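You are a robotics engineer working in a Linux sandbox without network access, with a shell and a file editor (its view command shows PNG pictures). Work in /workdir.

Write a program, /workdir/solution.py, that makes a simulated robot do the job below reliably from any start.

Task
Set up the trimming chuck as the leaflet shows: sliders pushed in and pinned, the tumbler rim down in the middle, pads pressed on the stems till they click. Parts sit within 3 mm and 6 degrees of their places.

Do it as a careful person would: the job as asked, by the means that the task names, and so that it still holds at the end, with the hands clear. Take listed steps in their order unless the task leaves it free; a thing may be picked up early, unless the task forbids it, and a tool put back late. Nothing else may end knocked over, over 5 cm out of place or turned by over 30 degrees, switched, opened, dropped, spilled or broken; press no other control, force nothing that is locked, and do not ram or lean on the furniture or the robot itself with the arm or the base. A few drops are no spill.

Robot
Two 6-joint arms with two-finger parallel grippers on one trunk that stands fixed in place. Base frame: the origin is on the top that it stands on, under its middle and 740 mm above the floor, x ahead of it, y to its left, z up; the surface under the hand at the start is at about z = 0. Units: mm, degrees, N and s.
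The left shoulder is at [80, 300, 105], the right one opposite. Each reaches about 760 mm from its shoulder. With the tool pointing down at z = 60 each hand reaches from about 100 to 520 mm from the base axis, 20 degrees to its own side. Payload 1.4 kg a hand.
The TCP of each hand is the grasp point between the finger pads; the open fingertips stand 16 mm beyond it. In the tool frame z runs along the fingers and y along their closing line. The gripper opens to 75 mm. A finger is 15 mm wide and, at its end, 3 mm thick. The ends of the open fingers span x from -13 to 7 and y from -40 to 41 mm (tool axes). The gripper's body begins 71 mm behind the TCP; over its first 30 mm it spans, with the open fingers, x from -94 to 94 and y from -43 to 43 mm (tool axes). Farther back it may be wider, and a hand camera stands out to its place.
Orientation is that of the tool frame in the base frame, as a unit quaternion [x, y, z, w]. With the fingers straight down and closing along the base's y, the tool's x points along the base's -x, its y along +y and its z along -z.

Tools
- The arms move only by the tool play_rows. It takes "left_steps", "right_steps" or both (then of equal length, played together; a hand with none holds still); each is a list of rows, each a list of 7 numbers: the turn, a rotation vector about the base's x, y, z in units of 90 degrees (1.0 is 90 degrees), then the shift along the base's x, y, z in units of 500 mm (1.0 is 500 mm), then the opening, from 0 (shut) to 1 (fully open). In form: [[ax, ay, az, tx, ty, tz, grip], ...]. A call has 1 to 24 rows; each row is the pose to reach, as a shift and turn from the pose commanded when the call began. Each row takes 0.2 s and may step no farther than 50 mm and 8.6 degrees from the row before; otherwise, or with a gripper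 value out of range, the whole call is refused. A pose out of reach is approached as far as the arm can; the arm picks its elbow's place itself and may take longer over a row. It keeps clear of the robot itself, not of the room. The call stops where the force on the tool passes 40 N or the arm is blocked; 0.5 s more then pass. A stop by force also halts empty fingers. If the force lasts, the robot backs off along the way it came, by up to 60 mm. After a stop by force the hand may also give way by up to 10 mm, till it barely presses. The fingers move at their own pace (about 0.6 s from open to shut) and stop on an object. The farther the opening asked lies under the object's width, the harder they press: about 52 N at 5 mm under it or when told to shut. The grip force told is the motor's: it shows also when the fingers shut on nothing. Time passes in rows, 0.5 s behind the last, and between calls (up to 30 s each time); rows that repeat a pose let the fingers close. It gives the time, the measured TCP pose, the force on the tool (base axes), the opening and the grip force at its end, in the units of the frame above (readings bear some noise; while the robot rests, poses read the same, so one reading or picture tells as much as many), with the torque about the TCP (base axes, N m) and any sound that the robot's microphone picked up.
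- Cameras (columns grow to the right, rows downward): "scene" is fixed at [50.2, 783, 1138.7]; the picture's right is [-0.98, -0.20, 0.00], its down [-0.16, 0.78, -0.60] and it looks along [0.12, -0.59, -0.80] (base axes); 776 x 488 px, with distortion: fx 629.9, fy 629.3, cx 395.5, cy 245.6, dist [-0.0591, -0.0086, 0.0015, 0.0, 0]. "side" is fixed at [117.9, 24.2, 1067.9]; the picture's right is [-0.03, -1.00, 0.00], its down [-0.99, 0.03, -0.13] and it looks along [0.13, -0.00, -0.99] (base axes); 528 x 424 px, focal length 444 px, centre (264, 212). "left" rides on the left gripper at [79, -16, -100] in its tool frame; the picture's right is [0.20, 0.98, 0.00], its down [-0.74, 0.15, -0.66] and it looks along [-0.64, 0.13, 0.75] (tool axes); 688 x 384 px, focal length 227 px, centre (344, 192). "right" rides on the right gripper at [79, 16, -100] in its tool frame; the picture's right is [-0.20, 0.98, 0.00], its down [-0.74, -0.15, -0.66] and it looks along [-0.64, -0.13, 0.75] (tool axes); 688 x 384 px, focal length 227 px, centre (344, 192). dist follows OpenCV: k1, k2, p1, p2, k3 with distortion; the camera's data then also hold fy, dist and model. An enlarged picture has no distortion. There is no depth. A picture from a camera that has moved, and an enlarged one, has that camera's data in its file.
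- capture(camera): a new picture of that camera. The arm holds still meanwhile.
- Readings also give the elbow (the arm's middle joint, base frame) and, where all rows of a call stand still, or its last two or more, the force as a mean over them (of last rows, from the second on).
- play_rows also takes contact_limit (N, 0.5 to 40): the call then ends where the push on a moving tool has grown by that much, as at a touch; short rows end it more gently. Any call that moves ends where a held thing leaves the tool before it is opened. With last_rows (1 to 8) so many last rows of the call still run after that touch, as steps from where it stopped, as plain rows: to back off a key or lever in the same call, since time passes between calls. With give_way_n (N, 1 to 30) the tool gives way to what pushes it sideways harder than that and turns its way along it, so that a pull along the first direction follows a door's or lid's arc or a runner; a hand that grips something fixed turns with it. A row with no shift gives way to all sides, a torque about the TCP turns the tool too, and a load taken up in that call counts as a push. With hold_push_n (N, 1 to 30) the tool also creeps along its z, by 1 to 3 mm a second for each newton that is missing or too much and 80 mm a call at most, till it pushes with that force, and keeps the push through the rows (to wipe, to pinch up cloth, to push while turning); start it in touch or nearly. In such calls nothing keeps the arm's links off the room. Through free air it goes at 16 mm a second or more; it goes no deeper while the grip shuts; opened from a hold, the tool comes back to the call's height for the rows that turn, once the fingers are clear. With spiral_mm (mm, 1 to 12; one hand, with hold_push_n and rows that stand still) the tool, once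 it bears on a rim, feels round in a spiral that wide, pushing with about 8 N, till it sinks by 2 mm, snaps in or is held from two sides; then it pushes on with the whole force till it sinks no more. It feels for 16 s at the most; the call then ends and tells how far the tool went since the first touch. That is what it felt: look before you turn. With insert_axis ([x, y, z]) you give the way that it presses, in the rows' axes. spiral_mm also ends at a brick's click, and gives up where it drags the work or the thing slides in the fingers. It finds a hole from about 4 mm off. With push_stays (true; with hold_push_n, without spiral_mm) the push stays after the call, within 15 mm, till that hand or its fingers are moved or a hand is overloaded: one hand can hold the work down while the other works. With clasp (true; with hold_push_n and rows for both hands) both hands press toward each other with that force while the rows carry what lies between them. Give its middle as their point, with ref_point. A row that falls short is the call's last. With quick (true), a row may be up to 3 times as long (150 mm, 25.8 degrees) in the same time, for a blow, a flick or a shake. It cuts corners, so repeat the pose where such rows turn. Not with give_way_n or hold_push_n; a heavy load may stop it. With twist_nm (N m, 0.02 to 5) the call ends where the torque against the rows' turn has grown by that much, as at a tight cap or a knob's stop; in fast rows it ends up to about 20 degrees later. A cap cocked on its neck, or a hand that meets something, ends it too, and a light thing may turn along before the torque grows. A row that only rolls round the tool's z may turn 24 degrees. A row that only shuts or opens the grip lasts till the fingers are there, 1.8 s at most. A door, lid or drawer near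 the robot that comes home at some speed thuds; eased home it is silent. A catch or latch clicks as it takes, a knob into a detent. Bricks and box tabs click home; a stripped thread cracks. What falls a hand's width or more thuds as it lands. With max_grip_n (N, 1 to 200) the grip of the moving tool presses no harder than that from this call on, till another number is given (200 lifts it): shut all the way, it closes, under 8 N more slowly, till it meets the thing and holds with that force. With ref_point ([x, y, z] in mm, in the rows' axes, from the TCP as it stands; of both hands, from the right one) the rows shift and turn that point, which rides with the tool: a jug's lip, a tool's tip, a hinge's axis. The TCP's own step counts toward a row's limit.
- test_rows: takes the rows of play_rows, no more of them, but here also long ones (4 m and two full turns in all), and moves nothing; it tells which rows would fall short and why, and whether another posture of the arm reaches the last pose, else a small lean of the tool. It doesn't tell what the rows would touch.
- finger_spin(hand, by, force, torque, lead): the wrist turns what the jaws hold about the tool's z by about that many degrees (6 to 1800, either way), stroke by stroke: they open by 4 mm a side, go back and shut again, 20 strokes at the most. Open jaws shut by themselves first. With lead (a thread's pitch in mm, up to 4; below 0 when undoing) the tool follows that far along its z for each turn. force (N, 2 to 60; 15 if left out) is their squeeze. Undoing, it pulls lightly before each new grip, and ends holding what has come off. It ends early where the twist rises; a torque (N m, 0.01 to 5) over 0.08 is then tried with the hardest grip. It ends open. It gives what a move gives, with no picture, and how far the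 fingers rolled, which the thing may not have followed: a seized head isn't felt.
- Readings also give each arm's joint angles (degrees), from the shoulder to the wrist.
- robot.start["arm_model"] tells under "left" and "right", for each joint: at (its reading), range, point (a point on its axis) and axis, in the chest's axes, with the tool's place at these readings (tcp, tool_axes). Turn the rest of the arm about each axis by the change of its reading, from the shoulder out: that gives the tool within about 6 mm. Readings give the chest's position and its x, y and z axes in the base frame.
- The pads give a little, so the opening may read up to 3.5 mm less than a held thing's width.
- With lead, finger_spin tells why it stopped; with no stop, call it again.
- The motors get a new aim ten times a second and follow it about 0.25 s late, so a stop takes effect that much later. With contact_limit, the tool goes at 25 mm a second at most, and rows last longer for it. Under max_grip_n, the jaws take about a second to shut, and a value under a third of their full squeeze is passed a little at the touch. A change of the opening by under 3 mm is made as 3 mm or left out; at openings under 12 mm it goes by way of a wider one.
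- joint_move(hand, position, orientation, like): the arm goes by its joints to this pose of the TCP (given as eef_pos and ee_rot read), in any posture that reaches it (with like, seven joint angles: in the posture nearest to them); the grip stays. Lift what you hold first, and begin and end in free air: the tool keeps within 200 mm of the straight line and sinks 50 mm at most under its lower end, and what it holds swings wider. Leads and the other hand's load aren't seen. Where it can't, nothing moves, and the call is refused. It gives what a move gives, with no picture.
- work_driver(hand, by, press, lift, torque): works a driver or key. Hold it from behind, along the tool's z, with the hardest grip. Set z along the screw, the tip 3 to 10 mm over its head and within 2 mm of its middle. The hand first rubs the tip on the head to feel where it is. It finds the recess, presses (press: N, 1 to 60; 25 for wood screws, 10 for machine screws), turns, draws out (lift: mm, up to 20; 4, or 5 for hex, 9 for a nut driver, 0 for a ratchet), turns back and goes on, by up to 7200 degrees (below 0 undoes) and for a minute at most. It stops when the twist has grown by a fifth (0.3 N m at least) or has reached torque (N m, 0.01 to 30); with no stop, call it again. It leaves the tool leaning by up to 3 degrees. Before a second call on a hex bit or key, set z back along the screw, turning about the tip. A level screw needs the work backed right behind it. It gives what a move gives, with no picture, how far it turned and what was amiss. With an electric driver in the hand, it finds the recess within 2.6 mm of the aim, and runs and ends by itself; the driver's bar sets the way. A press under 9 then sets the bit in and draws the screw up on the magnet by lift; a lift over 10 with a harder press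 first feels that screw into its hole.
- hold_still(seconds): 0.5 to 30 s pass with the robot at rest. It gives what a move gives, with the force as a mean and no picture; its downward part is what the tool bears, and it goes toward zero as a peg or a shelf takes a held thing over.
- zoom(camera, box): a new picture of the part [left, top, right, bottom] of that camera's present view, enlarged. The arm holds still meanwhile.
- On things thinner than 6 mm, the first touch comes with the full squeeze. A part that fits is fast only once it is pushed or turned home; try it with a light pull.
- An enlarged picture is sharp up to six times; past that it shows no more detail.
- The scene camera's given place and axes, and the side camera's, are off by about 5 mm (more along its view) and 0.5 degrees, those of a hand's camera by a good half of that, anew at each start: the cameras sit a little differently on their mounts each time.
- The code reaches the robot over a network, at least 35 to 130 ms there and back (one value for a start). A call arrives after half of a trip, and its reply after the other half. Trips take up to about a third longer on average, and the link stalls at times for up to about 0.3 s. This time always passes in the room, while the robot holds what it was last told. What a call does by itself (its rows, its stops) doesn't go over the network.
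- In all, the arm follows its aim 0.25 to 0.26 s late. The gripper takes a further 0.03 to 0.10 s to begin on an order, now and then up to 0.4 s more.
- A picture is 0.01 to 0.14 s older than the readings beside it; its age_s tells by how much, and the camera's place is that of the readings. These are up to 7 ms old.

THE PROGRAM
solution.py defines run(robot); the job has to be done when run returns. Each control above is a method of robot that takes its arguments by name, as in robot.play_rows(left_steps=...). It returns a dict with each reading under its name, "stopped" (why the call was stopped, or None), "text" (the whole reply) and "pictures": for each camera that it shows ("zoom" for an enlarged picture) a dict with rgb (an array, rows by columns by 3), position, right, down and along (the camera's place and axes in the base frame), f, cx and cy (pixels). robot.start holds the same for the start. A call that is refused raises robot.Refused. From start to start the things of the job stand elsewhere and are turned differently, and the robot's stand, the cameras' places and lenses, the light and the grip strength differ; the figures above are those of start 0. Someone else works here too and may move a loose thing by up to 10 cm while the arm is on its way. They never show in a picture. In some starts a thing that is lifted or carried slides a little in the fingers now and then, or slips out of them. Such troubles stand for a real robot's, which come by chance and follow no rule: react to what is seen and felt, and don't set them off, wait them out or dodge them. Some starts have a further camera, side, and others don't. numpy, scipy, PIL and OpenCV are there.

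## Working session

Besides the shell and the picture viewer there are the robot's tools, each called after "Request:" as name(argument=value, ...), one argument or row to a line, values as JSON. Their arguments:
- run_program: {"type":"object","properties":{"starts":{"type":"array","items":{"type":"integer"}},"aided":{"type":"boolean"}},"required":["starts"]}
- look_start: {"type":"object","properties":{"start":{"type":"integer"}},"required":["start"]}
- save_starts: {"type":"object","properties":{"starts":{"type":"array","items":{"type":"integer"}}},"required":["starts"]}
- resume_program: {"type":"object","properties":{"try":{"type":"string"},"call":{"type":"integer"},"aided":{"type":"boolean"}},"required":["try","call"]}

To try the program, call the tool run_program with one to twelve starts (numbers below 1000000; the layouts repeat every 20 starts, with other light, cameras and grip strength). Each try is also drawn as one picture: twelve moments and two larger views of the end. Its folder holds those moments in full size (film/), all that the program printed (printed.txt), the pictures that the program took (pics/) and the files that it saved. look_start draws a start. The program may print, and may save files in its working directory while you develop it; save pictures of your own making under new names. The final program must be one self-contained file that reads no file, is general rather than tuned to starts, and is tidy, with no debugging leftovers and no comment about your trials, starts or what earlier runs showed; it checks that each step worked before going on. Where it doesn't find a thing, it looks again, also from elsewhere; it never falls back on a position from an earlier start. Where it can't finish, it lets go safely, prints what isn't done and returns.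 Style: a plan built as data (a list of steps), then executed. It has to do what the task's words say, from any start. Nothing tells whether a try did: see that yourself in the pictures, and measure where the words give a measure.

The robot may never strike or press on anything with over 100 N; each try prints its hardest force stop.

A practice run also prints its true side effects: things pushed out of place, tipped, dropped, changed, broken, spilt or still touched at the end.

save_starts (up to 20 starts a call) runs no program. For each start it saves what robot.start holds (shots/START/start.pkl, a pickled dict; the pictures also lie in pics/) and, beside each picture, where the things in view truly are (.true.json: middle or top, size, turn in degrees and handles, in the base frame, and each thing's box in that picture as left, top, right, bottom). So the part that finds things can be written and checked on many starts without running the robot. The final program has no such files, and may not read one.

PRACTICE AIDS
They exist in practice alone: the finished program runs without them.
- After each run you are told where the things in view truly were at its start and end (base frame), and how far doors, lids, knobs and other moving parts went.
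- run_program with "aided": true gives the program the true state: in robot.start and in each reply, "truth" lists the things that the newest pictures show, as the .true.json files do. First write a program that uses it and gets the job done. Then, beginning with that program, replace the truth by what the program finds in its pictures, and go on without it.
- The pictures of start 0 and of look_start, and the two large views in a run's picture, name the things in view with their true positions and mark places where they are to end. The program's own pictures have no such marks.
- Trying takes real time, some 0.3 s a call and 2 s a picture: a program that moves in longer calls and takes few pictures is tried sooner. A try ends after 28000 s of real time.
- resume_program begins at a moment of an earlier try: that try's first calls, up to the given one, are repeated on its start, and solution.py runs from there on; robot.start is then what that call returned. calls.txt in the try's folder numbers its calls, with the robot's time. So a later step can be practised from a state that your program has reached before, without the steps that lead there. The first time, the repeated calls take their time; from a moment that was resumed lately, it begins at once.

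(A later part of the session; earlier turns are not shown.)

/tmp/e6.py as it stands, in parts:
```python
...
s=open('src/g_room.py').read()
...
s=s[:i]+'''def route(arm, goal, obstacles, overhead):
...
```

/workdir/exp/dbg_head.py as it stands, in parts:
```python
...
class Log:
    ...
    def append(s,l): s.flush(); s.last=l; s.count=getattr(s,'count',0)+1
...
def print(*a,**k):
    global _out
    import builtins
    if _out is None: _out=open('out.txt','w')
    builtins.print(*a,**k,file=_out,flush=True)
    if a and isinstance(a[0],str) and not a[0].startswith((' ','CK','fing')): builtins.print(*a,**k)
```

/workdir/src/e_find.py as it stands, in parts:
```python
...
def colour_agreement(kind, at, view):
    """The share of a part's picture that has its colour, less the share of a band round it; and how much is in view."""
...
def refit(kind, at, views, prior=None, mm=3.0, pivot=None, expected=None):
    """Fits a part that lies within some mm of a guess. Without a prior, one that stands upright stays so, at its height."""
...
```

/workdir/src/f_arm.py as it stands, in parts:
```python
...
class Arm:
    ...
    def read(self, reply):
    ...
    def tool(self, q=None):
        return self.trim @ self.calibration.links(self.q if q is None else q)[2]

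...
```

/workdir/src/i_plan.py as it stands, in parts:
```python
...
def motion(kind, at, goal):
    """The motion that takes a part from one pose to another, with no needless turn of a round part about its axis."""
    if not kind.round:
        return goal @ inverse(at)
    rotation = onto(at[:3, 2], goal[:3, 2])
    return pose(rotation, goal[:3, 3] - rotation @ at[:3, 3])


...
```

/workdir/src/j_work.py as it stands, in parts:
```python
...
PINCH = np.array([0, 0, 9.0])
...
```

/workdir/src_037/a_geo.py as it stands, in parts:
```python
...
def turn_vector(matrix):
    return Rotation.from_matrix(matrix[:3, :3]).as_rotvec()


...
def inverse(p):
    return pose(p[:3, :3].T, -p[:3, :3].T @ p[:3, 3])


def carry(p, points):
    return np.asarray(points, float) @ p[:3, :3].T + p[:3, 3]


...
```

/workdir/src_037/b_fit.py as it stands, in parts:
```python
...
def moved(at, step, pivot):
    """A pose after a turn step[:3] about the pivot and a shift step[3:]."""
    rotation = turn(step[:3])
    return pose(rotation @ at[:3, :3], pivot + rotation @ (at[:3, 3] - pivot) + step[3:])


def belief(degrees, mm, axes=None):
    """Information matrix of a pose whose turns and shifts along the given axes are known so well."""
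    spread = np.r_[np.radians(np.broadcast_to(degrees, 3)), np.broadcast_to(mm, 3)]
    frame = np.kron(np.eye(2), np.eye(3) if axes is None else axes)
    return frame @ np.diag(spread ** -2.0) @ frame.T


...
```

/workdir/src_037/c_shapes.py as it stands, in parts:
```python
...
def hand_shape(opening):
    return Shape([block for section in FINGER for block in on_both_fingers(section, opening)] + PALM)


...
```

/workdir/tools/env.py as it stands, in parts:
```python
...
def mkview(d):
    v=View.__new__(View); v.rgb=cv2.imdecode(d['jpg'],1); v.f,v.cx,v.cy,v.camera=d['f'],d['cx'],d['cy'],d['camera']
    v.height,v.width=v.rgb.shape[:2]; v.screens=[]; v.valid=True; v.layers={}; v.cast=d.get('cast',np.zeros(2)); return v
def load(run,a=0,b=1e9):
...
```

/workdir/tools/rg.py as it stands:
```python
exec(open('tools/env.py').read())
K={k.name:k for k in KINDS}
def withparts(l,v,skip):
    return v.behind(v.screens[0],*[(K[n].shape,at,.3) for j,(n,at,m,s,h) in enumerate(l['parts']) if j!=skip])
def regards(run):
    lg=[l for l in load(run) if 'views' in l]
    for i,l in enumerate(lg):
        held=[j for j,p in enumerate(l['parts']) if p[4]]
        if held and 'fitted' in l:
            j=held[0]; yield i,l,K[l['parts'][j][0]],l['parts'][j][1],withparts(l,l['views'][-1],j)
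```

View /workdir/v/a.png

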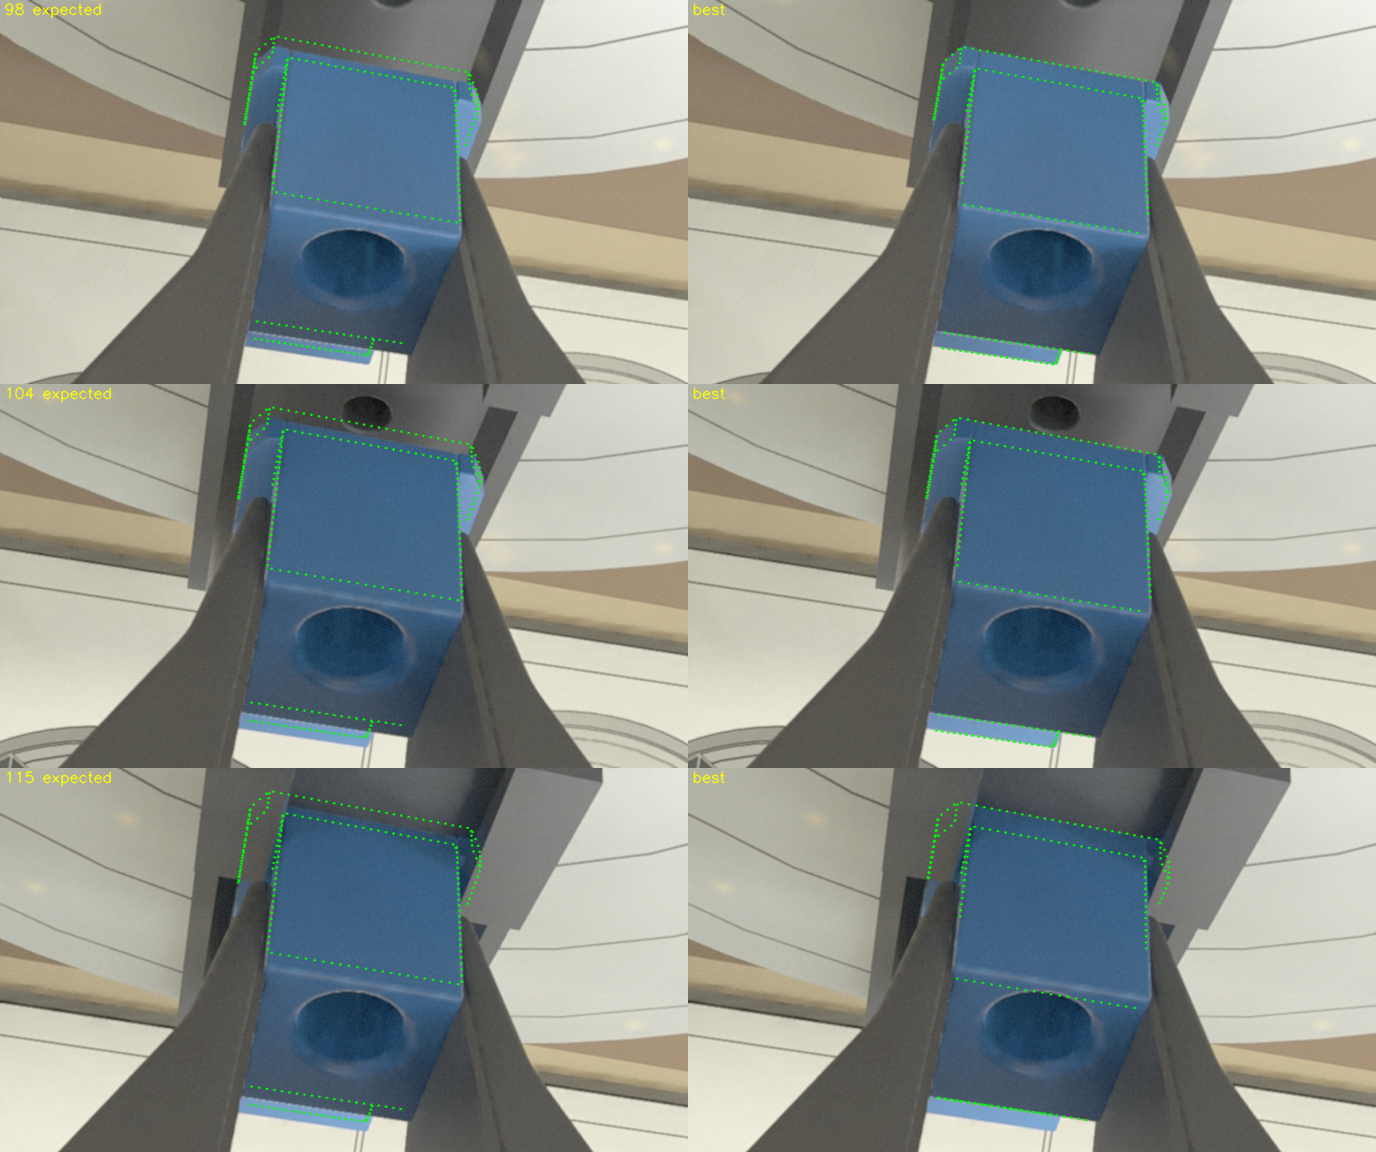

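```bash
cd /workdir; grep -n -v "approach\|slid \[\|regard\|CK \|   id " runs/041_start17/out.txt | cut -c1-150 | awk 'NR>20' | head -130
```

```text
59:   study slider [-29.77  52.46  48.33] tilt 0 merit 0.81 first 0.81 seat 1 True [ 1.28 -0.45 -1.47] 0.3
61: take slider [-156.68  182.06   20.98] left to 0 cost 5.6 lean 20
63:   study slider [-156.53  181.73   21.52] tilt 17 merit 0.76 first 0.80 
64:Trouble with 'push slider 2 in': the left arm was stopped: out of reach
65: take slider [155.8   83.82  19.32] left to 2 cost 6.9 lean 45
67:   study slider [155.94  83.94  19.04] tilt 28 merit 0.75 first 0.79 
69:   study slider [156.66  83.88  18.68] tilt 29 merit 0.72 first 0.76 
70:   closed 23.0 53.5 [-0.93  0.   -0.06]
72: put slider 2 [-29.5 -51.1  35.8] tilt 0
77:     press 5.0 N short -0.4 [-0.46  0.01 -0.42] [0.4, -1.7, 3.5] None
78:     press 8.0 N short -3.0 [2.28 2.09 0.1 ] [-2.1, -5.7, 0.7] None
81:   held at [-0.42  0.45  0.15]
83:   study slider [-28.15 -51.49  49.27] tilt 0 merit 0.74 first 0.74 seat 2 True [-0.33  1.42 -0.53] 0.6
85: take slider [-156.53  181.73   21.52] left to 0 cost 12.0 lean 30
87:   study slider [-156.73  181.73   21.3 ] tilt 17 merit 0.74 first 0.76 
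89:   study slider [-156.48  181.58   20.5 ] tilt 17 merit 0.74 first 0.79 
91:   closed 23.0 54.6 [-0.59  0.    0.79]
93: put slider 0 [59.   0.  35.8] tilt 0
99:     press 5.0 N short -2.1 [-1.26 -0.09 -2.1 ] [2.8, 0.0, 4.0] None
100:     press 8.0 N short 2.9 [ 2.91 -1.24 -0.06] [2.2, 1.1, -0.1] None
102:   held at [ 7.08  0.63 -2.06]
103:     press 8.0 N short -2.5 [-2.47 -0.06 -1.08] [4.3, 0.8, 2.2] None
105:   held at [ 0.9   0.93 -2.69]
106:   study slider [58.82  0.24 47.98] tilt 0 merit 0.84 first 0.84 seat 0 True [-0.21  0.32 -1.82] 0.7
108: take pin [144.77 249.25  16.32] left to 0 cost 2.7 lean 10
109:   study pin [145.11 248.73  16.22] tilt 0 merit 0.88 first 0.88 
110:   study pin [145.36 248.82  16.24] tilt 0 merit 0.90 first 0.90 
113:   closed 16.5 54.7 [0.29 0.   1.76]
114:DROP pin [145.58 249.35  31.83]
115:Trouble with 'pin slider 1': the left arm was stopped: the thing left the tool
116:The pin has slipped out of the left hand.
118: take pin [144.71 247.23  16.46] left to 0 cost 3.7 lean 10
119:   study pin [145.23 247.23  16.3 ] tilt 0 merit 0.87 first 0.87 
120:   study pin [145.46 247.26  16.33] tilt 0 merit 0.87 first 0.87 
121:   closed 16.5 53.9 [0.03 0.   0.1 ]
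122:DROP pin [145.16 249.17  36.94]
123:Trouble with 'pin slider 1': the left arm was stopped: the thing left the tool
124:The pin has slipped out of the left hand.
127: take pin [-19.65 265.6   29.15] left to 2 cost 3.8 lean 0
128:   study pin [-19.88 264.67  28.99] tilt 0 merit 0.89 first 0.89 
129:   study pin [-19.75 265.07  28.8 ] tilt 0 merit 0.85 first 0.85 
131:   closed 16.5 53.4 [ 0.55  0.   -0.16]
132:DROP pin [-24.5  265.02  90.69]
133:Trouble with 'pin slider 1': the left arm was stopped: the thing left the tool
134:The pin has slipped out of the left hand.
137:   study pin [-63.32 263.37  27.85] tilt 178 merit 0.72 first 0.58 
138: take pin [ 70.   242.24  28.38] left to 2 cost 4.3 lean 0
139:   study pin [ 69.9  242.11  28.61] tilt 0 merit 0.90 first 0.90 
140:   study pin [ 70.05 242.04  28.45] tilt 0 merit 0.88 first 0.88 
142:   closed 16.7 54.0 [-1.01  0.    0.27]
144: put pin 2 [-37.   -64.09  28.8 ] tilt 0
149:     press 5.0 N short -0.8 [-0.99 -0.71 -0.84] [-0.6, 0.3, 3.9] None
150:     press 8.0 N short -1.1 [ 0.4  -0.11 -1.14] [-0.8, 2.4, 6.8] None
152:   held at [-0.07 -0.18  0.06]
153:   study pin [-37.03 -63.87  45.44] tilt 0 merit 0.94 first 0.94 seat 2 True [-0.11 -0.17  0.14] 0.3
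155: take pin [144.61 248.97  16.4 ] left to 0 cost 4.8 lean 10
156:   study pin [144.83 249.29  16.24] tilt 0 merit 0.89 first 0.89 
158:   study pin [144.98 249.43  16.12] tilt 0 merit 0.83 first 0.83 
160:   closed 16.7 54.0 [-1.    0.   -0.35]
163: put pin 0 [74.   0.  28.8] tilt 0
169:     press 5.0 N short -1.6 [-0.11  0.14 -1.6 ] [-4.7, 3.1, 0.4] None
170:     press 8.0 N short -2.1 [-0.29 -0.6  -2.12] [-4.3, 2.7, 5.9] None
172:   held at [-0.17  0.45 -0.14]
173:   study pin [73.52  0.22 45.5 ] tilt 1 merit 0.91 first 0.91 seat 0 True [-0.63  0.27  0.2 ] 0.6
175: take pin [-63.32 263.37  27.85] left to None cost 12.5 lean 178
177:   study pin [-64.04 263.21  29.67] tilt 178 merit 0.77 first 0.80 
179:   study pin [-64.03 263.28  29.06] tilt 179 merit 0.75 first 0.83 
180:   closed 16.3 53.9 [0.05 0.   0.88]
182: put pin None [-76.46   0.43  61.24] tilt 178
183:     press 1.5 N short -0.4 [-0.13  0.1  -0.45] [1.3, -0.5, 1.7] None
185:   study pin [-76.07  -1.01  43.21] tilt 179 merit 0.80 first 0.79 
187: take pin [-76.07  -1.01  43.21] right to None cost 11.8 lean 179
189:   study pin [-76.37  -0.8   44.2 ] tilt 180 merit 0.76 first 0.81 
191:   study pin [-76.38  -0.8   44.25] tilt 180 merit 0.77 first 0.81 
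193:   closed 16.3 53.8 [0.37 0.   0.43]
195: put pin None [ -94.78 -149.66   45.16] tilt 179
196:     press 1.5 N short -0.6 [-0.89 -0.13 -0.63] [-1.0, -1.8, -0.9] None
198:   study pin [ -93.98 -150.39   27.61] tilt 179 merit 0.84 first 0.84 
200: take pin [ -93.98 -150.39   27.61] right to None cost 12.3 lean 179
202:   study pin [ -94.08 -150.47   28.06] tilt 180 merit 0.80 first 0.79 
204:   study pin [ -94.09 -150.47   28.22] tilt 179 merit 0.80 first 0.82 
205:   closed 16.3 53.7 [-0.27  0.   -0.59]
207: put pin None [-75.76  -0.31  61.16] tilt 179
208:     press 1.5 N short -0.1 [-1.49  0.29 -0.14] [-1.4, -4.7, -1.2] None
210:   study pin [-78.16   0.91  43.9 ] tilt 179 merit 0.80 first 0.79 
212: take pin [-78.16   0.91  43.9 ] right to None cost 11.6 lean 179
214:   study pin [-78.16   0.92  44.16] tilt 180 merit 0.78 first 0.82 
216:   study pin [-78.15   0.95  44.1 ] tilt 180 merit 0.76 first 0.73 
218:   closed 16.3 53.7 [0.48 0.   0.06]
220: put pin None [ -94.65 -150.22   45.16] tilt 179
221:     press 1.5 N short -0.8 [-0.67 -0.06 -0.81] [-0.6, 0.1, 0.8] None
223:   study pin [ -95.87 -151.06   27.48] tilt 179 merit 0.84 first 0.84 
225: take pin [ -95.87 -151.06   27.48] right to None cost 12.1 lean 179
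227:   study pin [ -96.04 -151.16   27.73] tilt 179 merit 0.82 first 0.83 
229:   study pin [ -96.01 -151.13   27.67] tilt 179 merit 0.83 first 0.81 
230:   closed 16.3 54.0 [-0.9   0.   -0.01]
232: put pin None [-75.95  -0.36  61.15] tilt 179
233:     press 1.5 N short -1.9 [-0.23 -1.29 -1.9 ] [-2.5, -1.9, 0.1] None
235:   study pin [-76.37  -0.26  43.96] tilt 179 merit 0.81 first 0.81 
237: take pin [-76.37  -0.26  43.96] right to None cost 11.4 lean 179
239:   study pin [-76.11  -0.24  43.52] tilt 179 merit 0.83 first 0.82 
241:   study pin [-76.13  -0.23  43.78] tilt 179 merit 0.79 first 0.79 
243:   closed 16.3 53.7 [ 0.14  0.   -1.76]
245: put pin None [ -95.18 -150.36   45.16] tilt 179
246:     press 1.5 N short -1.0 [-0.39  1.14 -1.01] [-0.5, -1.0, 1.4] None
248:   study pin [ -95.13 -150.87   27.78] tilt 179 merit 0.81 first 0.81 
250: take pin [ -95.13 -150.87   27.78] right to None cost 11.7 lean 179
252:   study pin [ -95.17 -150.91   28.16] tilt 179 merit 0.81 first 0.80 
254:   study pin [ -95.18 -150.91   28.37] tilt 179 merit 0.80 first 0.82 
255:   closed 16.3 54.1 [-0.39  0.   -0.36]
257: put pin None [-75.77  -0.33  61.16] tilt 179
258:     press 1.5 N short 0.0 [-1.41 -0.7   0.03] [-2.0, -1.8, -1.0] None
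260:   study pin [-78.44   0.47  43.59] tilt 179 merit 0.83 first 0.83 
262: take pin [-78.44   0.47  43.59] right to None cost 11.7 lean 179
264:   study pin [-78.45   0.56  43.38] tilt 179 merit 0.84 first 0.85 
266:   study pin [-78.25   0.    44.56] tilt 179 merit 0.81 first 0.76 
268:   closed 16.3 54.0 [0.59 0.   0.99]
270: put pin None [ -95.22 -150.23   45.13] tilt 179
271:     press 1.5 N short -0.5 [-0.48  0.51 -0.54] [-0.2, 1.1, 0.9] None
273:   study pin [ -93.85 -148.9    27.6 ] tilt 179 merit 0.84 first 0.83 
275: take pin [ -93.85 -148.9    27.6 ] right to None cost 12.1 lean 179
277:   study pin [ -93.76 -148.86   27.15] tilt 179 merit 0.81 first 0.85 
279:   study pin [ -93.9  -148.95   27.64] tilt 179 merit 0.70 first 0.80 
280:   closed 16.3 54.1 [ 0.11  0.   -0.59]
282: put pin None [-75.96  -0.27  61.11] tilt 179
283:     press 1.5 N short -1.2 [ 0.06 -0.41 -1.23] [-0.3, -0.7, -0.8] None
285:   study pin [-75.9    0.22  43.74] tilt 179 merit 0.80 first 0.80 
287: take pin [-75.9    0.22  43.74] right to None cost 11.5 lean 179
289:   study pin [-75.87   0.21  44.17] tilt 180 merit 0.78 first 0.82 
291:   study pin [-75.88   0.23  44.23] tilt 179 merit 0.78 first 0.76 
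```

```bash
cd /workdir; cat src/i_plan.py; cat src/g_room.py
```

```text
# ---------------------------------------------------------------- choosing a grasp

STANDOFF, LIFT, APPROACH_GAP, RELEASE_GAP = 48.0, 30.0, 15.0, 9.0
PLATE_SPOTS = [[(-76, 0)]]
BOARD_SPOTS = [[(-95, 150), (-95, 215), (-25, 185), (45, 185), (-95, 275)],
               [(-95, -150), (-95, -215), (-25, -250), (45, -250), (-95, -275)]]


def drawn_back(tool, mm):
    return shifted(tool, -mm * tool[:3, 2])


def motion(kind, at, goal):
    """The motion that takes a part from one pose to another, with no needless turn of a round part about its axis."""
    if not kind.round:
        return goal @ inverse(at)
    rotation = onto(at[:3, 2], goal[:3, 2])
    return pose(rotation, goal[:3, 3] - rotation @ at[:3, 3])


def strain(arm, tools, opening):
    """How awkward each of these poses is for an arm; endless where it can't take it or the hand would meet the ground."""
    q = arm.calibration.joints(tools)
    spare = slack(arm.side, q)
    able = (spare > 3) & (tools[:, 2, 2] < -0.3)
    corners = hand_shape(round(opening)).corners @ tools[able, :3, :3].transpose(0, 2, 1) + tools[able, None, :3, 3]
    able[able] = (corners[..., 2] > ground_under(corners) + 1).all(1)
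    cost = 5 / np.maximum(spare, 1) + 3 * (1 + tools[:, 2, 2]) + abs(q[:, 4:]) @ (1 / 2, 1 / 3) + 4 * np.maximum(0, -q[:, 2] - 0.6)
    for mishap in arm.mishaps:
        alike = (tools[:, :3, :3] * mishap[:3, :3]).sum((1, 2)) > 2.8
        cost += np.exp(-np.linalg.norm(tools[:, :3, 3] - mishap[:3, 3], axis=1) / 40) * (1.5 + 2.5 * alike)
    return np.where(able, cost, math.inf)


def tightness(arm, tools, width, gap, obstacles, leeway=0.0):
    """How cramped the hand is at worst: open by a gap in each pose, and shut in the first; endless where it doesn't fit."""
    room = 6.0
    for tool, opening in [(tool, width + gap) for tool in tools] + [(tools[0], width)]:
        q = arm.calibration.joints(tool)
        room = obstacles.hand_room(arm, q, opening, enough=room) if slack(arm.side, q) > 2 - leeway else -math.inf
        if room < -leeway:
            return math.inf
    return 5 / (max(room, 0) + 1)


class Choice:
    """Tool poses to choose from, each with what it costs; their room is checked only when it matters."""

    def __init__(self, costs, check):
        self.costs, self.check = costs, check
        self.bound = costs.min(initial=math.inf)

    def best(self):
        """The least cost, and the number of the pose that has it."""
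        best = (math.inf, -1)
        for k in np.argsort(self.costs)[:60]:
            if self.costs[k] + 1 < best[0]:
                best = min(best, (self.costs[k] + self.check(k), k))
        return best


class Goal:
    """Where a part is to be put: it comes down on the landing, is then moved to at, and rests as settled once let go."""

    def __init__(self, at, rise, depth=0.0, seat=None, landing=None, settled=None, cost=0.0):
        self.at, self.rise, self.depth, self.seat, self.cost = at, rise, depth, seat, cost
        self.landing = at if landing is None else landing
        self.settled = at if settled is None else settled

    def way(self):
        """Some shifts from the goal that lie on the way to it."""
        slide = (self.landing - self.at)[:3, 3]
        return [0 * Z, slide + self.rise * Z, slide + self.rise / 2 * Z] + [slide, slide / 2] * bool(slide.any())


def seat_goal(kind, seat):
    at = kind.seats[seat]
    return Goal(at, kind.rise, kind.depth, seat, shifted(at, kind.slide * at[:3, 0]))


def resting(kind, rotation, spot):
    """The pose in which a part, turned so, touches the ground with its middle over a spot."""
    place = np.r_[spot, 0] - rotation @ kind.shape.middle
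    place[2] = ground_under(np.array(spot)) - (kind.shape.corners @ rotation[2]).min()
    return pose(rotation, place)


def rough_holds(part):
    """Holds from all sides that fit a part as it lies, whether or not it is any use so."""
    kind, holds = part.kind, []
    points = carry(part.at, kind.skin)
    reach = (kind.shape.corners - kind.shape.middle).max(0) * (Z if kind.round else X)
    for share, heading, lean, across in itertools.product((0, -0.5, 0.5), range(0, 360, 15), (0, 20, -20, 35), (2, -2, 5.5)):
        tool = hand_pose(carry(part.at, kind.shape.middle + share * reach), heading, lean) @ pose(None, (-across, 0, -12.5))
        local = carry(inverse(tool), points)
        held = local[(local[:, 2] < FINGERTIP) & (local[:, 0] < 7) & (local[:, 0] > local[:, 2] - 20)]
        if len(held) and local[:, 2].min() > -55:
            left, right = (held[held[:, 1] * s > (held[:, 1] * s).max() - 0.7].mean(0) for s in (1, -1))
            width, skew = left[1] - right[1], angle(left - right, Y)
            if 4 < width < FULL_OPENING - 12 and skew < 40:
                tool = inverse(part.at) @ shifted(tool, tool[:3, 1] * (left + right)[1] / 2)
                holds.append(Hold(tool, width, skew / 6 + abs(across - 2) / 2 + 2 * abs(share) + abs(lean) / 20, askew=True))
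    return holds


class Grasp:
    def __init__(self, cost, arm, part, hold, tool, goal):
        self.cost, self.arm, self.part, self.hold, self.tool, self.goal = cost, arm, part, hold, tool, goal


class Planner:
    """Finds ways to move one part among the others, by the holds of its kind or else roughly."""

    def __init__(self, cell, part, roughly=False):
        self.arms, self.part, self.kind = cell.arms, part, part.kind
        self.holds, self.spins = (rough_holds(part), HERE[None]) if roughly else (part.kind.holds, part.kind.spins)
        self.obstacles = cell.obstacles(part)
        self.others = [other for other in cell.parts if other is not part]

    def free(self, goals):
        """The goals that no loose part blocks."""
        def blocks(other, goal):
            if other.seat is not None or np.linalg.norm(other.middle() - goal.at[:3, 3]) > 160:
                return False
            points = np.vstack([carry(goal.at, self.kind.skin) + shift for shift in goal.way()])
            return other.kind.shape.gap(carry(inverse(other.at), points)).min() < 1.5

        return [goal for goal in goals if not any(blocks(other, goal) for other in self.others)]

    def ways_to_take(self, arm, hold, at):
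        tools = at @ self.spins @ hold.tool

        def check(k):
            way = [drawn_back(tools[k], mm) for mm in (0, 12, 28, STANDOFF)] + [shifted(tools[k], LIFT * Z)]
            return tightness(arm, way, hold.width, APPROACH_GAP, self.obstacles)

        return tools, Choice(strain(arm, tools, hold.width + APPROACH_GAP), check)

    def ways_to_put(self, arm, hold, goals):
        tools = (np.reshape([goal.at for goal in goals], (-1, 1, 4, 4)) @ (self.spins @ hold.tool)).reshape(-1, 4, 4)
        goals = np.repeat(goals, len(self.spins))
        lowest = tools.copy()
        lowest[:, 2, 3] += [2.5 * bool(self.part.holder and not goal.depth) for goal in goals]

        def check(k):
            way = [shifted(lowest[k], shift) for shift in goals[k].way()] + [drawn_back(lowest[k], mm) for mm in (15, 35)]
            return tightness(arm, way, hold.width, RELEASE_GAP, self.obstacles, 1.2 * bool(self.part.holder))

        costs = [math.inf if hold.askew and goal.depth else goal.cost for goal in goals]
        return tools, goals, Choice(costs + strain(arm, lowest, hold.width + RELEASE_GAP), check)

    def puts(self, goals):
        """For each arm and hold that may serve, the ways to put the part at one of these goals."""
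        goals = self.free(goals)
        puts = [(arm, hold, *self.ways_to_put(arm, hold, goals)[1:]) for arm in self.arms for hold in self.holds]
        return [put for put in puts if put[-1].bound < math.inf]

    def grasp(self, at, puts):
        """The handiest way to take the part from a pose so that the same hold serves to put it down, or None."""
        options = [(arm, hold, goals, put, *self.ways_to_take(arm, hold, at)) for arm, hold, goals, put in puts]
        bounds = [hold.cost + put.bound + take.bound for _, hold, _, put, _, take in options]
        least, best = math.inf, None
        for k in np.argsort(bounds):
            arm, hold, goals, put, tools, take = options[k]
            if bounds[k] + 2 < least and take.best[0] < math.inf and hold.cost + take.best[0] + put.best[0] < least:
                least = hold.cost + take.best[0] + put.best[0]
                best = Grasp(least, arm, self.part, hold, tools[take.best[1]], goals[put.best[1]])
        return best

    def straight_to(self, goals):
        return self.grasp(self.part.at, self.puts(goals))

    def is_cornered(self):
        return self.straight_to(self.stopovers(PLATE_SPOTS + BOARD_SPOTS)) is None

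    def by_stopovers(self, goals):
        """A grasp that takes the part to a place from which it gets to one of the goals in one move, or in two; or None."""
        puts = self.puts(goals)
        for _ in range(2):
            stopovers, onward = self.stopovers(PLATE_SPOTS + BOARD_SPOTS), {}
            for goal in stopovers:
                key = (goal.settled[:3, 2 * self.kind.round:].round(2) + 0).tobytes()
                if key not in onward:
                    onward[key] = self.grasp(goal.settled, puts)
                goal.cost += onward[key].cost / 2 if onward[key] else math.inf
            puts = self.puts([goal for goal in stopovers if goal.cost < math.inf])
            grasp = self.grasp(self.part.at, puts)
            if grasp:
                return grasp
        return None

    def stopovers(self, areas, rests=None):
        """Places to put the part for a while: its rack, and the freest spot of each area, the nearer to upright the better."""
        kind = self.kind
        middles = np.array([other.middle()[:2] for other in self.others] + [(1000, 0)])
        goals = [Goal(at, LIFT, RACK_DEPTH) for at in kind.racked]
        for spots in areas:
            spot = max(spots, key=lambda spot: min(np.linalg.norm(middles - spot, axis=1).min(), 110))
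            for rest in rests or [rest for rest in kind.rests[::1 if kind.round else 2] if rest[2, 2] > -0.3]:
                rights_itself = rest[2, 2] > 0.7 and not kind.racked
                settled = resting(kind, onto(rest[:, 2], Z) @ rest if rights_itself else rest, spot)
                if rests or rights_itself or abs(rest[2, 2]) < 0.2:
                    goals.append(Goal(resting(kind, rest, spot), LIFT, settled=settled, cost=angle(rest[:, 2], Z) / 20))
        return goals

    def level_places(self):
        """Free places for the part, tipped just as it is now."""
        return self.stopovers(BOARD_SPOTS + PLATE_SPOTS, [about(Z, yaw) @ self.part.place()[:3, :3] for yaw in range(0, 360, 30)])


def assign(planners, goals):
    """The handiest grasp out of the best way to share some parts out among these goals, or None."""
    grasps = {(planner, goal): planner.straight_to([goal]) for planner in planners for goal in goals}
    count = min(len(planners), len(goals))
    sharings = [[grasps[pair] for pair in zip(some, order)] for some in itertools.combinations(planners, count)
                for order in itertools.permutations(goals, count)]
    best = min(sharings, key=lambda sharing: sum(grasp.cost if grasp else 25 for grasp in sharing))
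    return min(filter(None, best), key=lambda grasp: grasp.cost, default=None)


# ---------------------------------------------------------------- keeping clear

def body_rods(side):
    """The robot's pole, feet and other arm as rods, each with the distance that its controls keep a hand away."""
    rods = [((3, 0, 0), (3, 0, 60), 48), ((-9, 0, 110), (-120, 0, 500), 26), ((-50, 0, 280), (-120, 0, 500), 50)]
    for name, foot in ARM_FOOT.items():
        shoulder, elbow, knuckle = links(name, PARKED[name])[0][1:4]
        rods += [(foot * [1, 1, 0], foot, 53), (foot - (0, 72, 110), foot - (0, -72, 110), 67)]
        rods += [(shoulder, elbow, 70), (elbow, knuckle, 85)] * (name != side)
    return rods


BODY_RODS = {side: body_rods(side) for side in ARM_FOOT}
FINGER_BALLS = np.array([(-6, 13, 13, 3), (1, 4, -18, 17), (-42, 6, -47, 25)])
PALM_BALLS = np.array([(-65, 24, -63, 39), (-15, 29, -57, 35), (-44, 0, -130, 31), (80, 8, -111, 14), (-38, 0, -166, 31)])


def body_room(side, q, opening):
    """How much nearer to the robot itself its controls let an arm at these readings come."""
    (_, shoulder, elbow, knuckle, *_), _, tool = links(side, q)
    balls = np.vstack([FINGER_BALLS + [0, opening / 2, 0, 0], PALM_BALLS])
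    balls = np.vstack([balls, balls * [1, -1, 1, 1]])
    starts, ends, radii = map(np.array, zip((shoulder, elbow, 51), *BODY_RODS[side]))
    spans, offsets = ends - starts, np.vstack([carry(tool, balls[:, :3]), knuckle, (elbow + knuckle) / 2])[:, None] - starts
    along = np.clip((offsets * spans).sum(2) / (spans ** 2).sum(1), 0, 1)
    return (np.linalg.norm(offsets - along[..., None] * spans, axis=2) - radii - np.r_[balls[:, 3], 58, 25][:, None]).min()


class Obstacles:
    """Placed shapes that an arm has to keep clear of."""

    def __init__(self, placed):
        self.planes, middles, halves = [], [], []
        for shape, at, grown in placed:
            for block in shape.blocks:
                normals = block.planes[:, :3] @ at[:3, :3].T
                self.planes.append((normals, block.planes[:, 3] - normals @ at[:3, 3] - grown))
                corners = carry(at, block.corners)
                middles.append((corners.max(0) + corners.min(0)) / 2)
                halves.append((corners.max(0) - corners.min(0)) / 2 + grown)
        self.middles, self.halves = np.array(middles), np.array(halves)

    def room(self, points, needs, enough=12.0):
        """The least room that any point has beyond what it needs, counted up to enough."""
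        reach = needs.max() + enough
        low, high = points.min(0), points.max(0)
        near = (abs(self.middles - (low + high) / 2) < self.halves + (high - low) / 2 + reach).all(1)
        for k in np.flatnonzero(near):
            normals, offsets = self.planes[k]
            gaps = np.maximum((abs(points - self.middles[k]) - self.halves[k]).max(1), -50) - needs
            close = gaps < enough
            if close.any():
                enough = min(enough, np.maximum((points[close] @ normals.T + offsets).max(1) - needs[close], gaps[close]).min())
        return enough

    def hand_room(self, arm, q, opening, load=None, enough=12.0):
        """The room round an arm at these readings, and round what it carries (points in the tool frame)."""
        (_, _, elbow, knuckle, wrist, _), axes, tool = arm.calibration.links(q)
        points, needs = hand_skin(arm.side, round(opening))
        points = carry(tool, points)
        for group in (points[:, 2] < 60, points[:, 2] >= 60):
            if group.any():
                enough = self.room(points[group], needs[group], enough)
        if carry(inverse(arm.calibration.base), tool[:3, 3])[0] < 320:
            enough = min(enough, body_room(arm.side, q, opening) - arm.caution)
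        limbs = np.vstack([np.linspace(elbow, knuckle, 7), wrist, wrist + 45 * axes[4]])
        enough = self.room(limbs, np.full(len(limbs), 48.0), enough)
        if load is not None:
            enough = self.room(carry(tool, load), np.ones(len(load)), enough)
        return enough


LIFTS = np.radians([(0, *lift, 0, 0) for lift in ((-7, 0, 3), (-14, 0, 6), (0, -12, 8), (-18, 12, 4), (-24, 0, 8),
                                                  (0, -25, 16), (-30, 18, 4), (-38, 8, 8))])
DODGES = np.random.default_rng(0).normal((0, -0.1, -0.25, 0, 0, 0), (0.15, 0.25, 0.25, 0.3, 0.3, 0.4), (200, 6))
SWEEP = np.array([450, 450, 350, 250, 200, 130])


def route(arm, goal, obstacles, overhead):
    """Joint angles that lead an arm, with what it holds, to the goal through free air; None where none are found.

    It rises, crosses and comes down. A long crossing clears the overhead obstacles as well if it can.
    Where no plain lift serves, it tries ways out in all directions."""
    opening, load = max(arm.grip, arm.width()), arm.load and arm.load.skin_in_hand()
    low, high = (JOINT_RANGE[arm.side] + [0.05, -0.05]).T
    low[1] = math.radians(-45)
    start, end = tuple(arm.q), tuple(goal)
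    tight = {q: min(obstacles.hand_room(arm, np.array(q), opening, load) - 1, 10) for q in (start, end)}

    @functools.lru_cache(None)
    def clear(first, last, things):
        a, b = np.array(first), np.array(last)
        count = int(abs(b - a) @ SWEEP / 18) + 1
        coarse_first = sorted(range(1, count + 1), key=lambda k: -(k & -k))
        return all(things.hand_room(arm, a + k / count * (b - a), opening, load)
                   >= min(10, tight.get(first, 10) + k, tight.get(last, 10) + count - k) for k in coarse_first)

    def ways_out(q, lifts):
        vias = [tuple(np.clip(q + lift, low, high)) for lift in lifts] + [(q[0], *PARKED[arm.side][1:])]
        return [q] + [via for via in vias if clear(q, via, obstacles)][:25]

    far = apart(arm.tool(), arm.tool(goal))[0] > 90
    for lifts, crossing in [(LIFTS, overhead)] * bool(far) + [(LIFTS, obstacles), (DODGES, obstacles)]:
        ups, downs = ways_out(start, lifts), ways_out(end, lifts)
        for i, k in sorted(itertools.product(range(len(ups)), range(len(downs))), key=lambda pair: max(pair) + sum(pair)):
            if clear(ups[i], downs[k], crossing):
                return [np.array(q) for q in [ups[i]] * bool(i) + [downs[k]] * bool(k)] + [goal]
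    return None
```

```bash
cd /workdir; nproc; free -g | head -2; ls -d runs/0[234]* | tr '\n' ' '; cat > tools/rgd.py <<'E'
# collects all regards into a data set
exec(open('tools/rg.py').read())
import multiprocessing as mp
def one(run):
    out=[]
    try: f=open(f'/workdir/runs/{run}/log.pkl','rb')
    except FileNotFoundError: return out
    prev=None
    try:
        while 1:
            l=pickle.load(f)
            if not isinstance(l,dict) or 'parts' not in l: continue
            held=[j for j,p in enumerate(l['parts']) if p[4]]
            if held and 'fitted' in l:
                out.append(dict(run=run,n=l['n'],first=prev is None,view=l['views'][-1],tool=l['tool'],width=l['width'],parts=l['parts'],j=held[0],fitted=l['fitted'][0][1]))
                prev=l
            else: prev=None
    except (EOFError,pickle.UnpicklingError): pass
    return out
runs=sorted(os.path.basename(r) for r in glob.glob('runs/0*') if os.path.basename(r)[:3]>='027')
with mp.Pool(4) as p: data=sum(p.map(one,runs),[])
pickle.dump(data,open('v/regards.pkl','wb')); print(len(data),sum(d['first'] for d in data))
E
python tools/rgd.py; ls -la v/regards.pkl
```

```text
2
               total        used        free      shared  buff/cache   available
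Mem:               3           0           3           0           0           3
runs/020_start20 runs/021_start22 runs/021_start25 runs/021_start27 runs/022_start29 runs/022_start31 runs/022_start36 runs/022_start43 runs/022_start45 runs/022_start47 runs/023_start0 runs/024_start29 runs/024_start31 runs/024_start45 runs/025_start31 runs/025_start36 runs/025_start43 runs/026_start0 runs/026_start1 runs/027_start51 runs/027_start56 runs/027_start63 runs/028_start66 runs/028_start67 runs/028_start68 runs/028_start77 runs/028_start79 runs/029_start41 runs/029_start44 runs/029_start50 runs/029_start52 runs/029_start53 runs/030_start54 runs/030_start55 runs/030_start58 runs/030_start60 runs/030_start62 runs/031_start101 runs/031_start102 runs/031_start103 runs/031_start104 runs/031_start105 runs/031_start106 runs/032_start1 runs/032_start13 runs/032_start15 runs/032_start2 runs/032_start4 runs/033_start15 runs/034_start1 runs/034_start13 runs/034_start15 runs/034_start2 runs/034_start4 runs/035_start13 runs/035_start15 runs/035_start2 runs/035_start4 runs/035_start9 runs/036_start12 runs/036_start13 runs/036_start2 runs/036_start7 runs/036_start9 runs/037_start11 runs/037_start13 runs/037_start19 runs/037_start2 runs/037_start7 runs/038_start203 runs/038_start207 runs/038_start209 runs/038_start211 runs/038_start216 runs/038_start219 runs/039_start207 runs/039_start216 runs/039_start219 runs/039_start227 runs/039_start236 runs/039_start239 runs/040_start0 runs/040_start1 runs/040_start13 runs/040_start15 runs/040_start2 runs/040_start4 runs/041_start0 runs/041_start12 runs/041_start17 runs/041_start25 runs/041_start3 runs/041_start6 2516 875
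-rw-r--r-- 1 agent agent 261079408 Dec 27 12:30 v/regards.pkl
```

```bash
cd /workdir; cat > tools/rge.py <<'E'
exec(open('tools/rg.py').read())
import multiprocessing as mp
cv2.setNumThreads(1)
DATA=pickle.load(open('v/regards.pkl','rb'))
def prep(d):
    v=mkview(d['view']); v.screens=[(hand_shape(round(d['width'])),d['tool'],1.0)]
    n,at,*_=d['parts'][d['j']]
    return K[n],at,withparts(d,v,d['j'])
def delta(d,kind,exp,at):
    ch=inverse(d['tool'])@motion(kind,exp,at)@d['tool']; return np.r_[carry(ch,PINCH)-PINCH,np.degrees(turn_vector(ch))]
def dense(k):
    d=DATA[k]; kind,exp,v=prep(d); tool=d['tool']; pivot=carry(tool,PINCH)
    res=[]
    for dg in (0,-5,5,-11,11,-17,17):
      for x,z in itertools.product((0,-1.6,1.6,-4,4) if abs(dg)<6 else (0,-3,3),(0,-1.6,1.6,4,8) if abs(dg)<6 else (0,3)):
        g=moved(exp,np.r_[tool[:3,1]*math.radians(dg),tool[:3,:3]@(x,0,z)],pivot)
        f=refit(kind,g,[v],belief((0.5,4,0.5),(2,0.4,2),tool[:3,:3]),2,pivot)
        dl=delta(d,kind,exp,f.at)
        if all(abs(dl[:3]-r[2][:3]).max()>.4 or abs(dl[4]-r[2][4])>1 or f.support>r[0] for r in res):
            res.append((f.support,f.count,dl,colour_agreement(kind,f.at,v)[0],f.at))
    return k,res
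if __name__=='__main__' and len(sys.argv)>1:
    ks=[k for k,d in enumerate(DATA) if d['parts'][d['j']][0]==sys.argv[1] and d['first']]
    print(len(ks))
    with mp.Pool(2) as p: out=p.map(dense,ks,4)
    pickle.dump(out,open('v/dense_%s.pkl'%sys.argv[1],'wb'))
E
time OMP_NUM_THREADS=1 python tools/rge.py slider
```

```text
209
Still running in the background as job /tmp/bash_jobs.1000/f312548e7a07 (pid 1429).
```

View /workdir/start0/pics/000_scene.png

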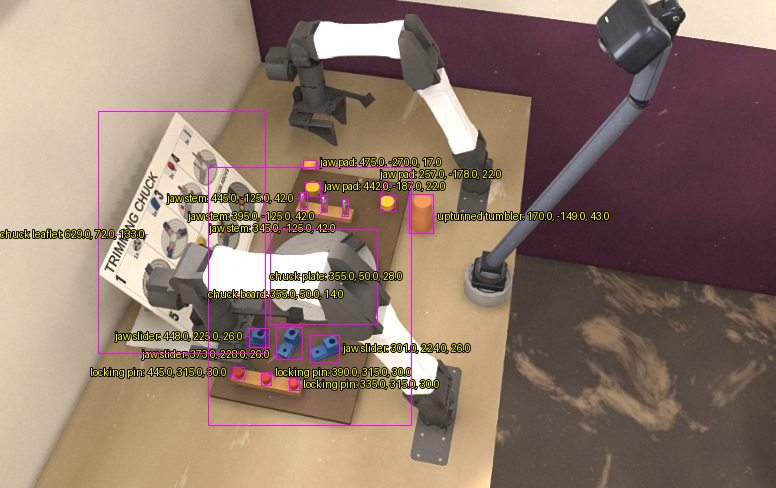

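```bash
cd /workdir; cat /tmp/bash_jobs.1000/f312548e7a07/stderr; cat > tools/rge2.py <<'E'
a=sys.argv if 'sys' in dir() else None
import sys; kindname=sys.argv[1]; sys.argv=sys.argv[:1]
exec(open('tools/rge.py').read())
out=pickle.load(open('v/dense_%s.pkl'%kindname,'rb'))
for k,res in out:
    d=DATA[k]; kind=K[kindname]; exp=d['parts'][d['j']][1]
    b=max(res,key=lambda r:r[0]*r[1]**.3); lg=delta(d,kind,exp,d['fitted'])
    if abs(b[2][:3]-lg[:3]).max()>.8 or abs(b[2][4]-lg[4])>2 or abs(b[2][4])>3 or abs(b[2][:3]).max()>2.5:
        near=min(res,key=lambda r:abs(r[2][:3]-lg[:3]).max()+abs(r[2][4]-lg[4])/2)
        print(k,d['run'],d['n'],'best %.2f %d %.2f'%(b[0],b[1],b[3]),b[2][[0,2,4]],' logged',lg[[0,2,4]],'%.2f %d %.2f'%(near[0],near[1],near[3]))
E
python tools/rge2.py slider
```

```text
real	12m45.234s
user	25m1.450s
sys	0m0.743s
6 027_start51 108 best 0.78 188 0.92 [ 0.03 -1.99  0.85]  logged [-0.75 -0.25  0.07] 0.76 185 0.93
88 027_start63 108 best 0.94 394 0.88 [ 0.14 -0.37  2.76]  logged [ 0.97 -0.84  0.01] 0.89 374 0.88
284 028_start79 77 best 0.75 350 0.88 [ 0.1  -1.28  1.05]  logged [-0.05 -1.62 -1.14] 0.65 299 0.87
407 029_start50 113 best 0.93 391 0.90 [-0.84 -0.23  2.44]  logged [-0.13 -0.56 -0.2 ] 0.90 380 0.90
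446 029_start52 109 best 0.76 158 0.89 [-2.1  -0.11  4.59]  logged [-1.7   0.12  0.79] 0.69 144 0.87
566 030_start55 127 best 0.85 226 0.94 [0.57 2.53 3.5 ]  logged [0.03 3.96 2.78] 0.82 219 0.94
643 030_start60 81 best 0.83 194 0.92 [-0.53 -2.42  0.45]  logged [-1.67 -0.97  2.72] 0.76 168 0.93
682 030_start62 80 best 0.84 206 0.91 [ 0.09 -1.52  0.75]  logged [-0.24 -0.49  0.14] 0.82 200 0.92
724 031_start101 108 best 0.82 408 0.93 [ 1.04  0.27 -3.73]  logged [-1.26  1.31 -2.63] 0.70 335 0.88
758 031_start102 48 best 0.83 217 0.95 [-0.31  2.44  4.33]  logged [0.09 1.89 4.46] 0.80 210 0.95
762 031_start102 80 best 0.86 222 0.91 [0.83 1.96 6.28]  logged [1.26 1.48 4.57] 0.77 202 0.90
805 031_start103 109 best 0.92 383 0.89 [-0.31 -0.15  2.88]  logged [ 0.53 -0.67  0.1 ] 0.88 366 0.88
964 032_start1 130 best 0.86 447 0.94 [ 1.63  3.1  -6.12]  logged [ 1.57  3.32 -5.68] 0.85 441 0.95
1047 032_start15 140 best 0.81 192 0.93 [-0.46 -2.   -0.06]  logged [-2.52 -1.56 11.66] 0.69 138 0.90
1070 032_start2 95 best 0.80 188 0.93 [-0.79 -1.93  0.67]  logged [-1.18 -0.78 -0.02] 0.79 187 0.94
1161 034_start1 105 best 0.83 420 0.93 [ 1.23  0.7  -4.48]  logged [ 1.17  1.73 -2.3 ] 0.81 417 0.93
1220 034_start15 77 best 0.81 384 0.92 [-0.06  0.94 -1.57]  logged [ 0.83 -0.05  0.31] 0.69 333 0.89
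1226 034_start15 135 best 0.82 202 0.92 [-0.24 -2.1   0.55]  logged [-0.68 -0.9  -0.12] 0.80 201 0.93
1678 037_start11 111 best 0.81 204 0.89 [-0.07  1.94  3.48]  logged [1.   0.14 2.77] 0.47 105 0.82
1724 037_start19 76 best 0.74 344 0.85 [ 1.13 -2.24  2.12]  logged [-0.02 -1.12  0.73] 0.70 321 0.87
1834 039_start207 48 best 0.77 373 0.89 [ 1.55 -1.89  1.05]  logged [-0.09 -0.07 -0.01] 0.71 341 0.92
1838 039_start207 85 best 0.84 223 0.95 [0.57 2.96 7.74]  logged [0.55 3.48 7.2 ] 0.83 220 0.94
1926 039_start219 76 best 0.73 335 0.89 [-0.29 -0.72  2.19]  logged [-0.4  -0.48 -0.86] 0.64 291 0.92
2009 039_start236 77 best 0.81 195 0.92 [ 0.67 -1.7   0.37]  logged [ 0.13 -0.38 -0.28] 0.80 194 0.93
2192 040_start15 107 best 0.81 196 0.93 [-0.26 -1.04  0.66]  logged [-0.82  0.35 -0.01] 0.77 187 0.93
2231 040_start2 77 best 0.79 190 0.93 [-0.15 -1.11  0.9 ]  logged [-0.76  0.42  0.13] 0.78 186 0.94
2270 040_start4 94 best 0.85 201 0.92 [ 0.19 -1.66  0.82]  logged [-0.44 -0.24  0.2 ] 0.83 196 0.92
2356 041_start12 47 best 0.86 409 0.93 [-0.02  2.69 -3.85]  logged [-0.06  2.75 -3.79] 0.86 407 0.93
2396 041_start17 67 best 0.73 342 0.91 [ 0.11 -1.21  2.15]  logged [ 0.1  -0.9  -0.18] 0.64 298 0.91
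2439 041_start25 115 best 0.60 218 0.89 [ 0.96  5.84 18.5 ]  logged [ 0.67  6.37 18.37] 0.60 218 0.89
2496 041_start6 69 best 0.70 333 0.88 [ 1.27 -2.21  1.17]  logged [-0.37 -0.3  -0.  ] 0.59 276 0.92
2499 041_start6 98 best 0.82 184 0.93 [-0.83 -1.19 -0.11]  logged [-2.65 -1.41 10.84] 0.71 132 0.91
2509 041_start6 169 best 0.64 144 0.80 [ 0.    0.79 -8.33]  logged [ 0.09  0.69 -8.32] 0.64 144 0.80
2511 041_start6 305 best 0.86 166 0.82 [-1.19 -7.57  1.52]  logged [-1.14 -7.66  1.45] 0.86 166 0.82
2513 041_start6 332 best 0.62 191 0.68 [ 2.43 -3.17 16.81]  logged [ 3.25 -4.88 15.19] 0.63 183 0.70
```

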